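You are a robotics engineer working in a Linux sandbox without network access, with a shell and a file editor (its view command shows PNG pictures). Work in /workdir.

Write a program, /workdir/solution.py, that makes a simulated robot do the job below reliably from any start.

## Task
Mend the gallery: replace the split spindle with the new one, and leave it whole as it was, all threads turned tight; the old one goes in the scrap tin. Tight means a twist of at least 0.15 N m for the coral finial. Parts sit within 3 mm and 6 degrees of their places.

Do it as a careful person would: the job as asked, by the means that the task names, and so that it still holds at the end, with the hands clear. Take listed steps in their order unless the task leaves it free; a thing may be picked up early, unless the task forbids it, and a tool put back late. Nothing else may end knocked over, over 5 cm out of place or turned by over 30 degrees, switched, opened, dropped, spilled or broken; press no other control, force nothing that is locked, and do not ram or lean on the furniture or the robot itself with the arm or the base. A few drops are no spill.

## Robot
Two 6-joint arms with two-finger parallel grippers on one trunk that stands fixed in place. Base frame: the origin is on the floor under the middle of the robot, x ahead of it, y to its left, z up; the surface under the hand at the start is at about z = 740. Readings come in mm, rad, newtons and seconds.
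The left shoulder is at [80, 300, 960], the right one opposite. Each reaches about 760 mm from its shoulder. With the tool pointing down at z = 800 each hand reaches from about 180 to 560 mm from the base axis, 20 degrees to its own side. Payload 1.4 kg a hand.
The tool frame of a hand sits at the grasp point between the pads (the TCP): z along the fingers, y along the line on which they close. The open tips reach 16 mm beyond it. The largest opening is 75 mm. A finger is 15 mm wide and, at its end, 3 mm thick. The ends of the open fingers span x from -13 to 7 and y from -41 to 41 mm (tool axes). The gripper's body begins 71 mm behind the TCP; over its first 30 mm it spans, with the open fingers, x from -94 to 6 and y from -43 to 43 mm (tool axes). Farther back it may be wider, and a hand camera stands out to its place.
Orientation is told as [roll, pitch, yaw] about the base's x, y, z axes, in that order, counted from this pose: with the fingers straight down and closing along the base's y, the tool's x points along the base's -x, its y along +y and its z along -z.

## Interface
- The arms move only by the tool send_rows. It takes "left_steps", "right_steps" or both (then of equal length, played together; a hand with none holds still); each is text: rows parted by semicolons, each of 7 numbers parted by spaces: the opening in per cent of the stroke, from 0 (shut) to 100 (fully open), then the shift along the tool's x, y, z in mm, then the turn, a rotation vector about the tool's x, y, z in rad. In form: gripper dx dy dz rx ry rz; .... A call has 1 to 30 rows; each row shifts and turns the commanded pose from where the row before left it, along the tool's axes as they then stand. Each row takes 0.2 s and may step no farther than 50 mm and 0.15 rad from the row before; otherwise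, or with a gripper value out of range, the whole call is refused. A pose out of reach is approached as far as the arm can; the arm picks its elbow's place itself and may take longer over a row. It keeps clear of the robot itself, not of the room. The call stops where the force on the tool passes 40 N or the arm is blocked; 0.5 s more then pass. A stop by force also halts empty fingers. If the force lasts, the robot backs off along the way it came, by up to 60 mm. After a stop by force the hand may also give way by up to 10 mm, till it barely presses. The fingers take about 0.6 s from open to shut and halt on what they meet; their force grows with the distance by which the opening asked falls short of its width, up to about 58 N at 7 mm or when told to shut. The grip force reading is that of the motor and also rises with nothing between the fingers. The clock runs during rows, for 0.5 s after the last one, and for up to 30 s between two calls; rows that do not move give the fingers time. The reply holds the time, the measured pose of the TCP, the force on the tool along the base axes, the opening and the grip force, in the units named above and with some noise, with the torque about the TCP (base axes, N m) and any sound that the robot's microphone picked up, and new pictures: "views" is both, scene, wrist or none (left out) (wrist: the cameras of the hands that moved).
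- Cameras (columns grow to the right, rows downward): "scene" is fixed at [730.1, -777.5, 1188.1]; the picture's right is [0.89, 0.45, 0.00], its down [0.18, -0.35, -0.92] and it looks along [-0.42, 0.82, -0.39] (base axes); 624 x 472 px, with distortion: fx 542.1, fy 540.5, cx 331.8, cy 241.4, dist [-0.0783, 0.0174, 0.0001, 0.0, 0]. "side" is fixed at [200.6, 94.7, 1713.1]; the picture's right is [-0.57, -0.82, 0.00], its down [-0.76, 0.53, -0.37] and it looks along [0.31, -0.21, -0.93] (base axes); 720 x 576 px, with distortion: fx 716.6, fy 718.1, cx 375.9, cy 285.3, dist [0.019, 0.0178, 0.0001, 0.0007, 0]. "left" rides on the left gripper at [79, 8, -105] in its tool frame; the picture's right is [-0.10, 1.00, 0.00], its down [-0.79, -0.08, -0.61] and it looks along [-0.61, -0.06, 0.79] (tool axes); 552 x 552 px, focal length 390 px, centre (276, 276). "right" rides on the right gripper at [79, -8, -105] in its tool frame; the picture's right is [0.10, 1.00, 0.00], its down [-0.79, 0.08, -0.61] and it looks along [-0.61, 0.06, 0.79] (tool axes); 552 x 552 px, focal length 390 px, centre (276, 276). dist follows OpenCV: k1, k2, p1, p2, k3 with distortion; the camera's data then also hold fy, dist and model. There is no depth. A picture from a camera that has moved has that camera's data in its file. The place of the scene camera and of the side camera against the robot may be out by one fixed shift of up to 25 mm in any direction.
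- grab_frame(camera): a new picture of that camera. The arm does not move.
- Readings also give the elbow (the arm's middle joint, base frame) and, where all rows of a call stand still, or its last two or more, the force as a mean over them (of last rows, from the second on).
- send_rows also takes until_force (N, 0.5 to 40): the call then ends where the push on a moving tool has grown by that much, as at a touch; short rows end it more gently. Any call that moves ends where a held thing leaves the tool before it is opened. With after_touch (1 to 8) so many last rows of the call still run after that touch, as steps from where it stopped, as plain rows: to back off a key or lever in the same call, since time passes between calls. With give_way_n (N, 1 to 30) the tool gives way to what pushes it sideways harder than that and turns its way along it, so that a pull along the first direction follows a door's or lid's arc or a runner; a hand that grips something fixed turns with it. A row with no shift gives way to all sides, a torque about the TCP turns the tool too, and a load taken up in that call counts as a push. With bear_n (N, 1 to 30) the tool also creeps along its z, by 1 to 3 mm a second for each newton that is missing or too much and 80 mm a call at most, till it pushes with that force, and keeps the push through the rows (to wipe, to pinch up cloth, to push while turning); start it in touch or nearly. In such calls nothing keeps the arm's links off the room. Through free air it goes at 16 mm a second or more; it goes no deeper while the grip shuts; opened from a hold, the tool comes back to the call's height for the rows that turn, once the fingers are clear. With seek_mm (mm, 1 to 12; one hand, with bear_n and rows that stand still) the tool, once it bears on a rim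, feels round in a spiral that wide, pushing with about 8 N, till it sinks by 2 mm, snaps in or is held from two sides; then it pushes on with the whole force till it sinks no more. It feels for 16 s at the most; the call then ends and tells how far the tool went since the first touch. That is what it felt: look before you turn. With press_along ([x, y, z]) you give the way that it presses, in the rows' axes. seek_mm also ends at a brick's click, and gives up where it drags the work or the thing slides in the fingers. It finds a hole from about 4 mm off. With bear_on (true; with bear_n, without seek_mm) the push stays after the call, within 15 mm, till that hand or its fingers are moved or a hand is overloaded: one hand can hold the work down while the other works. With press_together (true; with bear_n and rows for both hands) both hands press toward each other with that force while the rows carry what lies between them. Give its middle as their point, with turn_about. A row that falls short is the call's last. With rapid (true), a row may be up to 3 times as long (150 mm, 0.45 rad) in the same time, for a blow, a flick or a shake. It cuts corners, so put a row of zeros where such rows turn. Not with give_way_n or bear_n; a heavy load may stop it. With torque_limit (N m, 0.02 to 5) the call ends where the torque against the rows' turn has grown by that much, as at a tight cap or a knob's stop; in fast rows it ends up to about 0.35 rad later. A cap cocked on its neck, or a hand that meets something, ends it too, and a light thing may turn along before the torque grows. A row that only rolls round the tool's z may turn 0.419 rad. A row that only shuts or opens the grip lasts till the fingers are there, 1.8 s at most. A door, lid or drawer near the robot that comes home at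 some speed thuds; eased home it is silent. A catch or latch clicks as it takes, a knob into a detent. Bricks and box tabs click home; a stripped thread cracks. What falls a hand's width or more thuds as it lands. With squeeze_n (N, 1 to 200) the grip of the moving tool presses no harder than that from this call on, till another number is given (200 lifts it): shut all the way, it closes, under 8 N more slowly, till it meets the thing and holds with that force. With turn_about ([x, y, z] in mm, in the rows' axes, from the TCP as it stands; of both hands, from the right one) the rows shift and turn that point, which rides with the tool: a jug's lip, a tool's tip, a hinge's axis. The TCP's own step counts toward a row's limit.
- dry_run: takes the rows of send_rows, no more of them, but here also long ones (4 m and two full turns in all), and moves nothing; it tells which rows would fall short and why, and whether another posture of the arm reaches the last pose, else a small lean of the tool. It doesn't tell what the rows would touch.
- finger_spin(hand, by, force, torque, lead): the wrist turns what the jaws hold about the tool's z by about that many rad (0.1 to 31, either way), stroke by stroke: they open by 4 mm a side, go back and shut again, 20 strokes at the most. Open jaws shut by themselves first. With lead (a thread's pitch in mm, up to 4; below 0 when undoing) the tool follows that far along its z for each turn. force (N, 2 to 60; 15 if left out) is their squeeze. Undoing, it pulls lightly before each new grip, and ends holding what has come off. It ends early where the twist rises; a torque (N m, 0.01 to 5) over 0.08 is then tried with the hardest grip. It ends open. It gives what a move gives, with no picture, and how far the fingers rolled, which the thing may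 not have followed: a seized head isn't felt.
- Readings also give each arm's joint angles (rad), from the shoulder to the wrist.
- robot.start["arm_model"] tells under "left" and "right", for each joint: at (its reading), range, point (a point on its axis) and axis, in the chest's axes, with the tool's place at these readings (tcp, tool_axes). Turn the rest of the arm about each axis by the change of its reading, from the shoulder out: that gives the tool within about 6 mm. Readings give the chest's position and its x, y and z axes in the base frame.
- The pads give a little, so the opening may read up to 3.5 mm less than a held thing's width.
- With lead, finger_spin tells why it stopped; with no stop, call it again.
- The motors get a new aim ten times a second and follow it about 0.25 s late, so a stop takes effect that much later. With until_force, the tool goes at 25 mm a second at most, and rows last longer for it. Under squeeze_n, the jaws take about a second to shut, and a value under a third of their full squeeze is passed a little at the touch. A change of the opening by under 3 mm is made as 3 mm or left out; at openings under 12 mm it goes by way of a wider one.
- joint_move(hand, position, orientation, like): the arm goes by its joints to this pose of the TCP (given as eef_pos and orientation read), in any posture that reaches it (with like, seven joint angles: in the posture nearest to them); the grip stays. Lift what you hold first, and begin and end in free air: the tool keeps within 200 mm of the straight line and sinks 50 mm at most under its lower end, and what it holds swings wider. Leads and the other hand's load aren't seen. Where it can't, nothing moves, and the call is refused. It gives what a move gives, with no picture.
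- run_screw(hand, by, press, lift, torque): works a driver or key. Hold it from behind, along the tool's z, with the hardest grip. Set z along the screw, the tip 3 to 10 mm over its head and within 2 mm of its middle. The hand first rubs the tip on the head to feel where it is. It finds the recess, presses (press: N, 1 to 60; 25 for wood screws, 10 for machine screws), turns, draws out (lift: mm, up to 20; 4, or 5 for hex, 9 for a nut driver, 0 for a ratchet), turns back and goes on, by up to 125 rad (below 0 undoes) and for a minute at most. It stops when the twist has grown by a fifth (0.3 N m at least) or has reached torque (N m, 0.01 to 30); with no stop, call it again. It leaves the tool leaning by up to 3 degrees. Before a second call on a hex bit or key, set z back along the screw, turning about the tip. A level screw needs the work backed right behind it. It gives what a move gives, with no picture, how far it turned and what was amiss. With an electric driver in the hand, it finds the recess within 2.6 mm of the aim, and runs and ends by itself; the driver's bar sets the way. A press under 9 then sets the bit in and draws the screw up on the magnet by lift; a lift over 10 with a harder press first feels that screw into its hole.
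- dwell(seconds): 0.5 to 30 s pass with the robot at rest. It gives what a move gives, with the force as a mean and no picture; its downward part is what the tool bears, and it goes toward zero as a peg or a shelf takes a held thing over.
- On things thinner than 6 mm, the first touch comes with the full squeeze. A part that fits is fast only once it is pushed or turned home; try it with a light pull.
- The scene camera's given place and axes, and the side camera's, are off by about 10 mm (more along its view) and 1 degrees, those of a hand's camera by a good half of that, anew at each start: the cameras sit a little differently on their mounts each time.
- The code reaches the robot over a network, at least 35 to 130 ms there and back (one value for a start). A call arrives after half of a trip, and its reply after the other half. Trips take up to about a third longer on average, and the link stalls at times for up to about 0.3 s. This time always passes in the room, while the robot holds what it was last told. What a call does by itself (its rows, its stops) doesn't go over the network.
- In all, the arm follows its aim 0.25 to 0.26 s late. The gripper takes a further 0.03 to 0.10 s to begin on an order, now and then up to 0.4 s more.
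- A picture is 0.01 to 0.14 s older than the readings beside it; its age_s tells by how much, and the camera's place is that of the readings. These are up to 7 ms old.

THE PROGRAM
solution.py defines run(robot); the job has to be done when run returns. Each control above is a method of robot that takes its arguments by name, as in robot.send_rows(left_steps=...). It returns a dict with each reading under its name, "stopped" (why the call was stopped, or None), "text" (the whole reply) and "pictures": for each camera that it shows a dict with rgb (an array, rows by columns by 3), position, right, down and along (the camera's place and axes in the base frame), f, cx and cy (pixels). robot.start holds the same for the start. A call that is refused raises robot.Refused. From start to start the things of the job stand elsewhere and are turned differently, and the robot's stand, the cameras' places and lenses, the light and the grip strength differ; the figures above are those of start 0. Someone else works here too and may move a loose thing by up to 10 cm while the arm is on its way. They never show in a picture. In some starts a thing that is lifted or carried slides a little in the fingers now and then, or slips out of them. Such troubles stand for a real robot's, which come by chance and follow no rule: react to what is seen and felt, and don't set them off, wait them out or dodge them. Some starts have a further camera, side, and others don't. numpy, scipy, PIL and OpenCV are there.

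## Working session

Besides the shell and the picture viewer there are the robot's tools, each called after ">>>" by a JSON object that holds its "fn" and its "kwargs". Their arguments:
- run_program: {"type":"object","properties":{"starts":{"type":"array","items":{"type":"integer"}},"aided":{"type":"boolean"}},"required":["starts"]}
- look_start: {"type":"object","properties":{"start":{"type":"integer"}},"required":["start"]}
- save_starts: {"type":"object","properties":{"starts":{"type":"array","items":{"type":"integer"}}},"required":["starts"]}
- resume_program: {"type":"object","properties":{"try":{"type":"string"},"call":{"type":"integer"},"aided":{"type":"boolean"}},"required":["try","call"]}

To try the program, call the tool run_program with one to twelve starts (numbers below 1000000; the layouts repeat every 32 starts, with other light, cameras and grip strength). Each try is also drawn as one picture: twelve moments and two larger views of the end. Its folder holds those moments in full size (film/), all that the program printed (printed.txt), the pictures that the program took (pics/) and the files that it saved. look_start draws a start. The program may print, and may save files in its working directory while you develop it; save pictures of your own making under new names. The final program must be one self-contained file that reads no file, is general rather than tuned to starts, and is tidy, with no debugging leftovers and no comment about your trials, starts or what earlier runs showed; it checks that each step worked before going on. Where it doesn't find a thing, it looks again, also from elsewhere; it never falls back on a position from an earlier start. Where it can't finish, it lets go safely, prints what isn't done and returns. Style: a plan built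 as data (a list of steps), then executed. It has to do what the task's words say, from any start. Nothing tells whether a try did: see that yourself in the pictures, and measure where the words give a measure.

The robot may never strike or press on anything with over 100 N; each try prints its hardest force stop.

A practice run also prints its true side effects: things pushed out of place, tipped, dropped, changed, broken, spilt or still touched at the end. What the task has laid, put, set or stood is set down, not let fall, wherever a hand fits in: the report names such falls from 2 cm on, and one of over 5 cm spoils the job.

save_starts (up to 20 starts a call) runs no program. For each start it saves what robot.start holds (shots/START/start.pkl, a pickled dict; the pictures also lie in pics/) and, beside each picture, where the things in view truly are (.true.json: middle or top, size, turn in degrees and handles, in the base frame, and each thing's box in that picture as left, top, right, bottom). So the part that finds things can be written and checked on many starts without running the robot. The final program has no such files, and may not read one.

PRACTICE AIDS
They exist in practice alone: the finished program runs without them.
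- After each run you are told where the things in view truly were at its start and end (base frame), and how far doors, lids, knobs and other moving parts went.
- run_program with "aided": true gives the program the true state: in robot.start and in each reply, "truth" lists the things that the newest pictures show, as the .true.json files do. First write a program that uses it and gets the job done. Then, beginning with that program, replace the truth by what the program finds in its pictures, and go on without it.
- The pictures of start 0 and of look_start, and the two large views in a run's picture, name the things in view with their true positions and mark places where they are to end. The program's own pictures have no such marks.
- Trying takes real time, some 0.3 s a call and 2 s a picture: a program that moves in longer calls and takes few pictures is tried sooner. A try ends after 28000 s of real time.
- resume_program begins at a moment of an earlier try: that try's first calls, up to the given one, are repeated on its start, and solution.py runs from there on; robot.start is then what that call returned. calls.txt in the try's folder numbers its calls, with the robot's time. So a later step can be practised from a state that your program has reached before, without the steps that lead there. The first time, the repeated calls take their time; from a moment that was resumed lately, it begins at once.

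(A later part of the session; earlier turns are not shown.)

```bash
cd /workdir; ls; wc -l src/*.py
```

```text
dev
lg.py
lst.py
lv.py
mont.py
ov.py
ovm.py
pics
pm.py
runs
shots
solution.py
src
start0
tmp
  213 src/a_geometry.py
  133 src/b_things.py
  201 src/c_vision.py
  456 src/d_arm.py
  703 src/e_job.py
 1706 total
```

```bash
cd /workdir; cat src/a_geometry.py src/b_things.py
```

```text
"""Replace the split spindle of the dresser gallery and put the gallery together again.

Lengths are in mm. Poses are 4x4 matrices in the gallery frame: its origin lies on the work
board under the middle spindle, x runs along the rail to the right, y away from the robot, z up.
Each arm learns where it truly is in that frame by fitting the outlines of the things to the
pictures of its hand camera.
"""
from dataclasses import dataclass

import cv2
import numpy as np
from numpy.linalg import inv, norm
from scipy.spatial import ConvexHull
from scipy.spatial.transform import Rotation


class Trouble(Exception):
    """A step has not worked."""


# ---------------------------------------------------------------- poses

SAME = np.eye(4)
DOWN = np.diag([-1.0, 1.0, -1.0, 1.0])


def twist(x):
    """The poses for shifts and rotation vectors, six numbers each."""
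    x = np.array(x, float)
    pose = np.tile(SAME, x.shape[:-1] + (1, 1))
    turns = Rotation.from_rotvec(x[..., 3:].reshape(-1, 3)).as_matrix()
    pose[..., :3, :3] = turns.reshape(x.shape[:-1] + (3, 3))
    pose[..., :3, 3] = x[..., :3]
    return pose


def untwist(pose):
    turns = Rotation.from_matrix(pose[..., :3, :3].reshape(-1, 3, 3)).as_rotvec()
    return np.concatenate([pose[..., :3, 3], turns.reshape(pose.shape[:-2] + (3,))], -1)


def shift(x=0, y=0, z=0):
    return twist(np.stack(np.broadcast_arrays(x, y, z, 0, 0, 0), -1))


def turn(x=0, y=0, z=0):
    """A turn by a rotation vector in degrees."""
    return twist(np.radians(np.stack(np.broadcast_arrays(0, 0, 0, x, y, z), -1)))


def carry(pose, points):
    """The points, given in the pose's own frame, as they lie in the outer frame."""
    points = np.asarray(points, float)
    offset = pose[..., :3, 3] if points.ndim == 1 else pose[..., None, :3, 3]
    return points @ np.swapaxes(pose[..., :3, :3], -1, -2) + offset


def unit(v):
    return v / np.maximum(norm(v, axis=-1, keepdims=True), 1e-9)


def spread(mm, degrees):
    """The covariance of a pose with these standard deviations."""
    return np.diag(np.r_[np.ones(3) * mm, np.ones(3) * np.radians(degrees)] ** 2)


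def bearing(direction):
    return np.degrees(np.arctan2(direction[1], direction[0]))


def lean(pose):
    """The angle between the pose's z and the vertical, in degrees."""
    return np.degrees(np.arccos(np.clip(pose[..., 2, 2], -1, 1)))


# ---------------------------------------------------------------- solids
# outline() gives rows of: point, tangent, outward direction, and 1 for a crease between two faces.
# hit() gives how far each ray runs before it meets the solid, gap() how far points lie outside it.

class Hull:
    """A convex solid."""

    def __init__(self, corners, paint):
        self.paint = paint
        self.corners = corners = np.array(corners, float)
        hull = ConvexHull(corners)
        normals = hull.equations[:, :3]
        self.planes = np.unique(hull.equations.round(6), axis=0)
        self.low, self.high = corners.min(0), corners.max(0)
        self.edges = [(*corners[np.delete(hull.simplices[i], k)], normals[i], normals[j])
                      for i, near in enumerate(hull.neighbors) for k, j in enumerate(near)
                      if i < j and normals[i] @ normals[j] < 0.9999]

    def outline(self, eye, pitch):
        rows = [np.zeros((0, 10))]
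        for a, b, n, m in self.edges:
            f, g = n @ unit(eye - a), m @ unit(eye - a)
            crease = min(f, g) > 0
            if max(f, g) <= 0 or crease and (n @ m > 0.3 or min(f, g) < 0.1):
                continue
            count = max(1, int(norm(b - a) / pitch / (2 if norm(b - a) > 100 else 1)))
            outward = n + m if crease else n * abs(g) + m * abs(f)
            rows.append(np.c_[a + np.outer((np.arange(count) + 0.5) / count, b - a),
                              np.tile(np.r_[unit(b - a), unit(outward), crease], (count, 1))])
        return np.vstack(rows)

    def hit(self, eye, rays):
        slope = rays @ self.planes[:, :3].T
        t = -(self.planes @ np.r_[eye, 1]) / np.where(abs(slope) < 1e-9, 1e-9, slope)
        near = np.where(slope <= -1e-9, t, -np.inf).max(1)
        far = np.where(slope > -1e-9, t, np.inf).min(1)
        return np.where((near < far) & (near > 0), near, np.inf)

    def gap(self, points):
        return (points @ self.planes[:, :3].T + self.planes[:, 3]).max(-1)


def box(xs, ys, zs, paint):
    return Hull([(x, y, z) for x in xs for y in ys for z in zs], paint)


class Lathe:
    """A solid turned about its z, from a profile of (radius, height) that runs upward."""

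    def __init__(self, profile, paint):
        self.paint = paint
        self.profile = np.array([(0, profile[0][1]), *profile, (0, profile[-1][1])], float)
        along = unit(np.diff(self.profile, axis=0))
        self.normals = np.c_[along[:, 1], -along[:, 0]]
        self.corners = carry(turn(z=np.arange(0, 360, 15)), np.insert(self.profile, 1, 0, axis=1)).reshape(-1, 3)
        radius = self.profile[:, 0].max()
        self.low = np.array([-radius, -radius, profile[0][1]])
        self.high = np.array([radius, radius, profile[-1][1]])

    def outline(self, eye, pitch):
        away, bearing = np.hypot(*eye[:2]) + 1e-9, np.arctan2(eye[1], eye[0])

        def spun(section, angles):
            r, z = np.atleast_2d(section).T
            angles = angles + bearing
            return np.column_stack(np.broadcast_arrays(r * np.cos(angles), r * np.sin(angles), z))

        rows = [np.zeros((0, 10))]
        for a, b, n in zip(self.profile, self.profile[1:], self.normals):
            level, count = n @ (a - [0, eye[2]]), round(norm(b - a) / pitch)
            if count and abs(level) < abs(n[0]) * away:
                line = a + np.outer((np.arange(count) + 0.5) / count, b - a)
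                for side in (1, -1):
                    angles = np.full(count, side * np.arccos(level / (n[0] * away)))
                    rows.append(np.c_[spun(line, angles), spun(unit(b - a), angles),
                                      spun(n, angles), np.zeros(count)])
        for a, n, m in zip(self.profile[1:], self.normals, self.normals[1:]):
            if n[0] * m[1] > n[1] * m[0]:
                count = max(8, int(2 * np.pi * a[0] / pitch))
                angles = (np.arange(count) + 0.5) * 2 * np.pi / count
                ring, below, above = spun(a, angles), spun(n, angles), spun(m, angles)
                f, g = ((eye - ring) * below).sum(1), ((eye - ring) * above).sum(1)
                outward = unit(below * abs(g)[:, None] + above * abs(f)[:, None])
                rows.append(np.c_[ring, spun([1, 0], angles + np.pi / 2), outward,
                                  np.zeros(count)][f * g < 0])
        return np.vstack(rows)

    def hit(self, eye, rays):
        starts, ends = self.profile[:-1], self.profile[1:]
        low, high = np.minimum(starts, ends).T - 0.01, np.maximum(starts, ends).T + 0.01
        nr, nz = self.normals.T
        u, w = (self.normals * starts).sum(1) - nz * eye[2], -np.outer(rays[:, 2], nz)
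        dd = (rays[:, :2] ** 2).sum(1, keepdims=True)
        de, ee = rays[:, :2] @ eye[:2, None], eye[:2] @ eye[:2]
        a, b, c = nr ** 2 * dd - w * w, nr ** 2 * de - u * w, nr ** 2 * ee - u * u
        a = np.where(abs(a) < 1e-12, 1e-12, a)
        square = b * b - a * c
        t = (np.multiply.outer([1, -1], np.sqrt(np.maximum(square, 0))) - b) / a
        r, z = np.sqrt(np.maximum(dd * t * t + 2 * de * t + ee, 0)), eye[2] + t * rays[:, 2:]
        met = (square > -1e-6) & (t > 0) & (r > low[0]) & (r < high[0]) & (z > low[1]) & (z < high[1])
        return np.where(met, t, np.inf).min((0, 2))

    def gap(self, points):
        r, z = norm(points[:, :2], axis=1), points[:, 2]
        radius = np.interp(z, self.profile[1:-1, 1], self.profile[1:-1, 0])
        return np.maximum(r - radius, np.maximum(self.low[2] - z, z - self.high[2]))


def moved(pose, shapes):
    """Shapes are pairs of a solid and its pose."""
    return [(solid, pose @ own) for solid, own in shapes]


def cast(shapes, rays):
    """For rays from the origin: how far they run, and the index of the shape that they meet."""
    depth, which = np.full(len(rays), np.inf), np.full(len(rays), -1)
    for index, (solid, pose) in enumerate(shapes):
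        middle, radius = carry(pose, (solid.low + solid.high) / 2), norm(solid.high - solid.low) / 2
        near = np.flatnonzero(middle @ middle - np.maximum(rays @ middle, 0) ** 2 < radius ** 2 + 1)
        if len(near):
            t = solid.hit(inv(pose)[:3, 3], rays[near] @ pose[:3, :3])
            first = t < depth[near]
            depth[near[first]], which[near[first]] = t[first], index
    return depth, which


def clearance(shapes, poses, balls, enough=30.0):
    """For each pose: how far its balls (x, y, z, radius) stay from the shapes."""
    points = carry(poses, balls[:, :3])
    gaps = np.full(points.shape[:-1], np.inf)
    for solid, pose in shapes:
        reach = abs(pose[:3, :3]) @ (solid.high - solid.low) / 2 + enough + balls[:, 3:]
        near = (abs(points - carry(pose, (solid.low + solid.high) / 2)) < reach).all(-1)
        if near.any():
            gaps[near] = np.minimum(gaps[near], solid.gap(carry(inv(pose), points[near])))
    return np.minimum((gaps - balls[:, 3]).min(-1), enough)


# ---------------------------------------------------------------- the things of the job

BOARD_HEIGHT = 752
BASE_TOP, POST_TOP, STUD_TOP = 40, 100, 140
POSTS, SOCKETS = (-140, 140), (-90, -45, 0, 45, 90)
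RACK_HOLES = [(220, -20), (265, -20), (310, -20), (355, -20), (220, 40), (265, 40), (310, 40)]

POST = Lathe([(11, 0), (11, 12), (7, 16), (10.4, 30), (7, 44), (11, 48), (11, 60)], 'teal')
STUD = Lathe([(3, POST_TOP), (3, STUD_TOP - 1.5), (1.7, STUD_TOP)], 'steel')
TURNING = [(3, 0), (4, 1.5), (4, 10), (7.5, 10), (7.5, 16), (5.2, 19), (8, 34), (8, 46),
           (5.2, 60.7), (7.5, 63.8), (7.5, 70), (4, 70), (4, 78.5), (3, 80)]


def hole(radius):
    return Lathe([(radius, -0.05), (radius, 0.05)], 'dark')


def holes(radius, xs, zs):
    return [(hole(radius), shift(x, 0, z)) for x in xs for z in zs]


@dataclass(eq=False)
class Kind:
    solid: object
    grip_height: float = 0.0    # of the pads over the part's foot; 0: pinched with the very tips
    entry: float = STUD_TOP     # the height at which the foot meets the stud or the socket
    holes: tuple = ()
    leans: tuple = (0,)         # at which it can come to rest
    other_grips: tuple = ()     # heights at which it can also be gripped when it has fallen
    either_way_up: bool = False

    @property
    def round(self):
        return isinstance(self.solid, Lathe)

    @property
    def width(self):
        return 2 * self.solid.high[1]

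    @property
    def middle(self):
        return (self.solid.low + self.solid.high) / 2

    def resting(self, turned):
        """The pose in which it rests over the origin when it is turned so."""
        return shift(z=-carry(turned, self.solid.corners - self.middle)[:, 2].min()) @ turned @ shift(*-self.middle)

    @property
    def stances(self):
        """The ways to rest on a level surface."""
        if not self.round:
            return [self.resting(turn(z=heading) @ turn(x=roll)) for roll in self.leans for heading in range(-45, 46, 3)]
        return [self.resting(turn(z=heading) @ turn(y=pitch))
                for pitch in self.leans for heading in range(0, 360, 12 if pitch % 180 else 360)]

    @property
    def plain_to_see(self):
        """Which of its shifts and turns in the fingers their own camera can tell (z: the line of sight)."""
        if not self.round:
            return 0, 1, 0, 1, 0, 1
        return 1 if self.grip_height else (1, 1, 0, 0, 0.3, 0)

    @property
    def headroom(self):
        """How far the open fingers rise to be clear of the part."""
        return self.solid.high[2] - self.grip_height + 22


FINIAL = Kind(Lathe([(8, 0), (8, 2.5), (6.5, 6), (7.9, 13.4), (12.4, 17), (12.4, 26), (4, 34)], 'coral'), 21.5,
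              holes=holes(3, [0], [0]), leans=(0, 80, 137, 180), other_grips=(3,))
COLLAR = Kind(Lathe([(11.7, 0), (11.7, 4.1), (7.8, 7)], 'brass'), holes=holes(3.3, [0], (0, 7)), leans=(0, 90, 180))
CAP = Kind(Hull([(x * (159.8 - inset), y * (13.9 - inset), z) for x in (1, -1) for y in (1, -1)
                 for inset, z in ((1.4, 0), (0, 1.4), (0, 7.5), (1.4, 8.9))], 'oak'), 7.0,
           holes=holes(3.3, POSTS, (0, 8.9)), leans=(0, -20, 20, 90), either_way_up=True)
RAIL = Kind(box((-156, 156), (-11, 11), (0, 14), 'teal'), 13.5,
            holes=holes(3.3, POSTS, (0, 14)) + holes(4.25, SOCKETS, [0]), leans=(0, -30, 90, 60, 180, 150, 270, 240))
SPINDLE, SPLIT_SPINDLE = (Kind(Lathe(TURNING, paint), 42.0, BASE_TOP, leans=(0, 40, 90), other_grips=(13, 67),
                               either_way_up=True) for paint in ('cream', 'brown'))
TIN = Kind(Hull([(x * (65 - inset), y * (49 + inset), z) for x in (1, -1) for y in (1, -1)
                 for inset in (0, 6) for z in (0, 24)], 'steel'))
TIN_FLOOR = 4
TIN_SHELL = ([(box((-65, 65), (-55, 55), (0, TIN_FLOOR), 'steel'), SAME)]
             + [(box((-1, 1), (-55, 55), (0, 24), 'steel'), shift(x)) for x in (-64, 64)]
             + [(box((-65, 65), (-1, 1), (0, 24), 'steel'), shift(0, y)) for y in (-54, 54)])

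GALLERY = ([(box((-160, 160), (-95, 25), (20, BASE_TOP), 'teal'), SAME)]
           + [(POST, shift(x, 0, BASE_TOP)) for x in POSTS])
BOARD = ([(box((-429.6, 429.6), (-234.5, 104.4), (-12, -0.2), 'wood'), SAME),
          (box((200, 375), (-40, 60), (0, 14), 'wood'), SAME)]
         + [(box((-5, 5), (-221, -125), (0, 8), 'wood'), shift(x)) for x in (-100, 100)]
         + [(hole(4.25), shift(x, y, 14)) for x, y in RACK_HOLES])
FITTINGS = ([(box((-148.5, 148.5), (-86, 16), (0, 20), 'oak'), SAME)]
            + [(STUD, shift(x)) for x in POSTS]
            + [(box((-7, 7), (-7, 7), (0, 12), 'wood'), shift(x, y))
               for x in (230, 300) for y in (-105, -175)])
SURROUNDS = [(box((-900, 900), (-300, 600), (-200, -12), 'none'), SAME),
             (Hull([(x, y, z) for x in (-300, 300) for y, z in ((120, -12), (180, 270), (400, -12))],
                   'none'), SAME)]

# The robot's slab, pole and shoulders, in its own frame.
TRUNK = ([(box((-150, 174), (-440, 440), (780, 859), 'none'), SAME)]
         + [(Lathe([(38, 850), (38, 1300)], 'none'), shift(x, y)) for x, y in ((0, 0), (80, 300), (80, -300))])

# The hand, in the tool frame. A finger's sections are (z, x of its far edge, thickness).
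FINGER = [(15.8, -4.2, 2.8), (9.5, -10.8, 3.1), (-9.35, -25, 6.9), (-35, -40, 17), (-70, -60, 31)]
FINGER_EDGE = 6.5
FINGER_PIECES = {
    side: [Hull([(x, side * y, z) for z, far, thick in sections
                 for x, y in ((FINGER_EDGE, 0), (FINGER_EDGE, thick), (far, 0), (far, 2))], 'hand')
           for sections in (FINGER[:3], FINGER[2:4], FINGER[3:])] for side in (1, -1)}
PALM = box((-94, 10), (-70, 70), (-130, -50), 'hand')
PAD = (-1, 0, 6)
STROKE = 75


def finger_shapes(opening, pieces=3):
    return [(piece, shift(y=side * opening / 2))
            for side in (1, -1) for piece in FINGER_PIECES[side][:pieces]]


def finger_balls(opening):
    depth, far, thick = np.array(FINGER[::-1]).T
    return np.array([(x, side * (opening / 2 + y), z, 0)
                     for z in (15.8, 9.5, 0, -9, -22, -35, -50) for side in (1, -1)
                     for x in np.linspace(FINGER_EDGE, np.interp(z, depth, far), 2 if z > 5 else 3)
                     for y in (0, np.interp(z, depth, thick))])


HAND_BALLS = np.array([(x, y, -63, 15) for x in (-4, -30, -56, -82) for y in (-48, -24, 0, 24, 48)]
                      + [(-44, 0, -100, 38), (-44, 0, -166, 75)]
                      + [(15, 0, -108, 14), (45, 0, -108, 16), (84, 0, -111, 26)], float)
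```

```bash
cd /workdir; cat src/c_vision.py
```

```text
# ---------------------------------------------------------------- seeing

# For each paint, the middle and the width of log(red / green) and log(blue / green).
PAINTS = {
    'teal': ((-0.65, 0.05), (0.28, 0.17)), 'wood': ((0.16, -0.31), (0.1, 0.15)),
    'oak': ((0.38, -0.55), (0.13, 0.22)), 'coral': ((0.56, -0.3), (0.17, 0.17)),
    'brass': ((0.25, -0.8), (0.15, 0.35)), 'cream': ((0.03, -0.17), (0.09, 0.1)),
    'brown': ((0.3, -0.45), (0.15, 0.2)), 'steel': ((0, 0), (0.1, 0.12)),
    'dark': ((0.2, -0.3), (0.5, 0.5)), 'hand': ((0.02, -0.03), (0.2, 0.2)),
}
DARKER_THAN = {'dark': 110, 'hand': 130}
GAZE = unit(np.array([0, -0.33, 1]))    # the middle of what the hand leaves free of a picture
SEEN = 0.42    # a thing counts as seen where this share of its outline lies on edges


def sample(image, xy):
    grid = xy.reshape(-1, xy.shape[-2], 2).astype(np.float32)
    values = cv2.remap(image, grid, None, cv2.INTER_LINEAR, borderMode=cv2.BORDER_REPLICATE)
    return values.reshape(xy.shape[:-1] + image.shape[2:])


class Fit:
    """A pose in the camera's frame, and how well the picture's edges bear it out."""

    def __init__(self, pose, offset=None, weight=0, matched=()):
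        self.pose, self.offset, self.weight = pose, offset, weight
        self.count = len(matched)
        self.share = np.sum(matched) / (self.count + 2)
        self.sure = self.share > 0.55 and self.count >= 30


class View:
    """A picture of a hand camera. Its poses and points are in the camera's frame."""

    def __init__(self, picture):
        self.rgb, self.focal = picture['rgb'], picture['f']
        axes = Rotation.from_matrix(np.c_[picture['right'], picture['down'], picture['along']])
        self.place = twist(np.r_[picture['position'], axes.as_rotvec()])
        self.centre = np.array([picture['cx'], picture['cy']]) - 0.5
        smooth = cv2.GaussianBlur(self.rgb.astype(np.float32), (0, 0), 0.6)
        self.image = smooth @ np.float32([[0.3, 0.59, 0.11], [0.6, -0.6, 0], [-0.3, -0.3, 0.6]]).T
        logs = np.log(cv2.GaussianBlur(smooth, (0, 0), 0.8) + 6)
        self.hue = logs[..., [0, 2]] - logs[..., 1:2]
        gx, gy = cv2.Sobel(self.image, -1, 1, 0) / 8, cv2.Sobel(self.image, -1, 0, 1) / 8
        xx, yy, xy = (gx * gx).sum(2), (gy * gy).sum(2), (gx * gy).sum(2)
        self.maps = {('edge', 0): np.dstack([xx - yy, 2 * xy]) / (xx + yy + 30)[..., None]}
        self.unexplained = np.ones(self.rgb.shape[:2], np.float32)

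    def discount(self, shapes, others):
        """From now on, disregard the edges that these shapes account for."""
        for xy in self.pixels(self.outline(shapes, SAME, others, 1)[0]).round().astype(int):
            cv2.circle(self.unexplained, xy.tolist(), 2, 0, -1)
        self.maps = {('edge', 0): self.map('edge') * self.unexplained[..., None]}

    def map(self, name, blur=0):
        """How much each pixel looks like a paint; for 'edge', the doubled direction of edges."""
        if (name, blur) not in self.maps:
            if blur:
                found = cv2.GaussianBlur(self.map(name), (0, 0), blur)
            else:
                middle, width = np.float32(PAINTS[name])
                found = 1 / (1 + ((((self.hue - middle) / width) ** 2).sum(2) / 2) ** 2)
                if name in DARKER_THAN:
                    found *= np.clip((DARKER_THAN[name] - self.image[..., 0]) / 50, 0, 1)
            self.maps[name, blur] = found
        return self.maps[name, blur]

    def pixels(self, points):
        return points[..., :2] / np.maximum(points[..., 2:], 1e-3) * self.focal + self.centre

    def rays(self, xy):
        return unit(np.c_[(xy - self.centre) / self.focal, np.ones(len(xy))])

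    def shows(self, points):
        return (points[..., 2] > 20) & (abs(self.pixels(points) - self.centre) < self.centre - 5).all(-1)

    def outline(self, shapes, pose, others, pitch=3):
        """Points on the outline of the shapes that neither they nor the others hide."""
        rows, owner = [], []
        for index, (solid, own) in enumerate(shapes):
            eye = inv(pose @ own)[:3, 3]
            away = max(norm(eye - (solid.low + solid.high) / 2), 100)
            found = solid.outline(eye, pitch * away / self.focal)
            rows.append(np.c_[carry(own, found[:, :3]), found[:, 3:6] @ own[:3, :3].T,
                              found[:, 6:9] @ own[:3, :3].T, found[:, 9]])
            owner += [index] * len(found)
        rows = np.vstack(rows)
        shown = self.shows(carry(pose, rows[:, :3]))
        rows, owner = rows[shown], np.array(owner, int)[shown]
        points, away = rows[:, :3], norm(carry(pose, rows[:, :3]), axis=1)
        xy = self.pixels(carry(pose, points))
        along = unit(self.pixels(carry(pose, points + 0.1 * rows[:, 3:6])) - xy)
        outward = self.pixels(carry(pose, points + 0.1 * rows[:, 6:9])) - xy
        normal = np.c_[along[:, 1], -along[:, 0]]
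        normal[(outward * normal).sum(1) < 0] *= -1
        everything = moved(pose, shapes) + others
        inner_depth, inner = cast(everything, self.rays(xy - 1.5 * normal))
        outer_depth, outer = cast(everything, self.rays(xy + 3 * normal))
        paints = np.array([solid.paint for solid, _ in everything] + ['none'])
        seen = (inner == owner) & (inner_depth > away * 0.96 - 4) & (outer_depth > away * 0.94)
        seen &= (outer != owner) | (rows[:, 9] > 0) | (outer_depth > away + 8)
        seen &= (paints[owner] != 'hand') | (paints[outer] != 'hand')
        seen &= self.unexplained[tuple(xy.round().astype(int).T[::-1])] > 0
        return points[seen], normal[seen], paints[owner[seen]], paints[outer[seen]]

    def flow(self, frame, points):
        """How the pixels of points, given in the frame, move with a twist of that frame."""
        seen = carry(frame, points)
        slope = np.zeros((len(seen), 2, 3))
        slope[:, 0, 0] = slope[:, 1, 1] = self.focal / seen[:, 2]
        slope[:, :, 2] = -self.focal * seen[:, :2] / seen[:, 2:] ** 2
        slope = slope @ frame[:3, :3]
        return np.concatenate([slope, np.cross(points[:, None, :], slope)], 2)

    def support(self, xy, normal, paint, behind, blur):
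        """For each row of outline pixels: how well it lies on edges, with the right paint inside."""
        xy = np.float32(xy)
        doubled = np.float32(np.c_[normal[:, 0] ** 2 - normal[:, 1] ** 2, 2 * normal.prod(1)])
        score = (sample(self.map('edge', blur), xy) * doubled).sum(2) * blur ** 0.5
        for name in set(paint):
            own, painted = paint == name, self.map(name, blur / 2)
            across = np.float32(normal[own] * (1.5 + blur / 2))
            score[:, own] += sample(painted, xy[:, own] - across)
            score[:, own] -= sample(painted, xy[:, own] + across) * (behind[own] != name)
        return score

    def scan(self, shapes, poses):
        """How well the picture bears out the shapes in each of many poses that are turned alike."""
        points, *sides = self.outline(shapes, poses[np.argmax(unit(poses[:, :3, 3]) @ GAZE)], [], 4)
        if not len(points):
            return np.zeros(len(poses))
        seen = carry(poses, points)
        return (self.support(self.pixels(seen), *sides, 3) * self.shows(seen)).mean(1)

    def search(self, shapes, frame, cov, others):
        """The twist of the frame that lays the outline on edges and paints, coarse to fine."""
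        random = np.random.default_rng(0)
        outline = self.outline(shapes, frame, others)
        if len(outline[0]) < 8:
            return np.zeros(6)
        some = random.permutation(len(outline[0]))[:300]
        points, *sides = (column[some] for column in outline)
        root = np.linalg.cholesky(cov)
        flow = (self.flow(frame, points) @ root).reshape(-1, 2, 6)
        power, modes = np.linalg.eigh(np.einsum('nij,nik->jk', flow, flow) / len(flow))
        reach = np.sqrt(np.maximum(power, 1e-9))
        best, step, tries = np.zeros((1, 6)), np.full(6, 1.2), 1500
        for blur in (8, 4, 4, 2, 2, 1, 1):
            if blur > max(1, reach.max() / 2):
                continue
            offspring = best[random.integers(len(best), size=tries)]
            best = np.vstack([best, offspring + random.normal(size=(tries, 6)) * step @ modes.T])
            xy = (best @ flow.reshape(-1, 6).T).reshape(len(best), -1, 2) + self.pixels(carry(frame, points))
            best = best[np.argsort(0.004 * (best ** 2).sum(1) - self.support(xy, *sides, blur).mean(1))[:25]]
            step, tries = np.minimum(0.7, blur / 2 / reach), 600
        return root @ best[0]

    def nearest_edges(self, xy, normal, reach):
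        """Where the picture has an edge along each normal, and how clear it is (0 to 1)."""
        steps = np.arange(-reach - 1, reach + 1.01, 0.5)
        lines = xy[:, None] + normal[:, None] * steps[:, None]
        along = np.c_[normal[:, 1], -normal[:, 0]][:, None]
        section = sum(sample(self.image, lines + side * along) for side in (-1, 0, 1)) / 3
        slope = norm(section[:, 2:] - section[:, :-2], axis=2)
        slope = cv2.GaussianBlur(slope, (5, 1), 1.0, borderType=cv2.BORDER_REPLICATE)
        a, b, c, steps = slope[:, :-2], slope[:, 1:-1], slope[:, 2:], steps[2:-2]
        peaks = np.where((b > a) & (b >= c), b * np.exp(-1.5 * (steps / reach) ** 2), 0)
        best = np.arange(len(xy)), peaks.argmax(1)
        a, b, c, found = a[best], b[best], c[best], peaks[best] > 0
        offset = steps[best[1]] + found * 0.25 * (a - c) / np.minimum(a - 2 * b + c, -1e-6)
        return xy + normal * offset[:, None], found * b * b / (b * b + 25)

    def refine(self, shapes, frame, cov, others, pitch, offset):
        """Draw the outline onto the edges next to it."""
        prior = inv(cov)
        for reach, slack in ((4, 2.0), (3, 1.2), (2.5, 0.8)):
            pose = frame @ twist(offset)
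            if reach >= 3:
                points, normal, _, _ = self.outline(shapes, pose, others, pitch)
            if len(points) < 8:
                return Fit(frame)
            edges, clear = self.nearest_edges(self.pixels(carry(pose, points)), normal, reach)
            for _ in range(4):
                placed = carry(twist(offset), points)
                miss = ((edges - self.pixels(carry(frame, placed))) * normal).sum(1)
                slope = np.einsum('ni,nij->nj', normal, self.flow(frame, placed))
                trust = clear / (1 + (miss / slack) ** 2) ** 2
                weight = slope.T * trust @ slope
                offset = offset + np.linalg.solve(weight + prior, slope.T @ (trust * miss) - prior @ offset)
        close = abs(miss) < np.maximum(1, 0.45 * self.focal / carry(frame, placed)[:, 2])
        return Fit(frame @ twist(offset), offset, weight, close & (clear > 0.3))

    def fit(self, shapes, frame, cov, others, pitch=3, breadth=1.0):
        """Fit shapes that ride on a frame whose pose is known to within the covariance."""
        near = self.refine(shapes, frame, cov, others, pitch, np.zeros(6))
        if near.share > 0.82:
            return near
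        offset = self.search(shapes, frame, cov * breadth ** 2, others)
        return max(near, self.refine(shapes, frame, cov, others, pitch, offset), key=lambda fit: fit.share)
```

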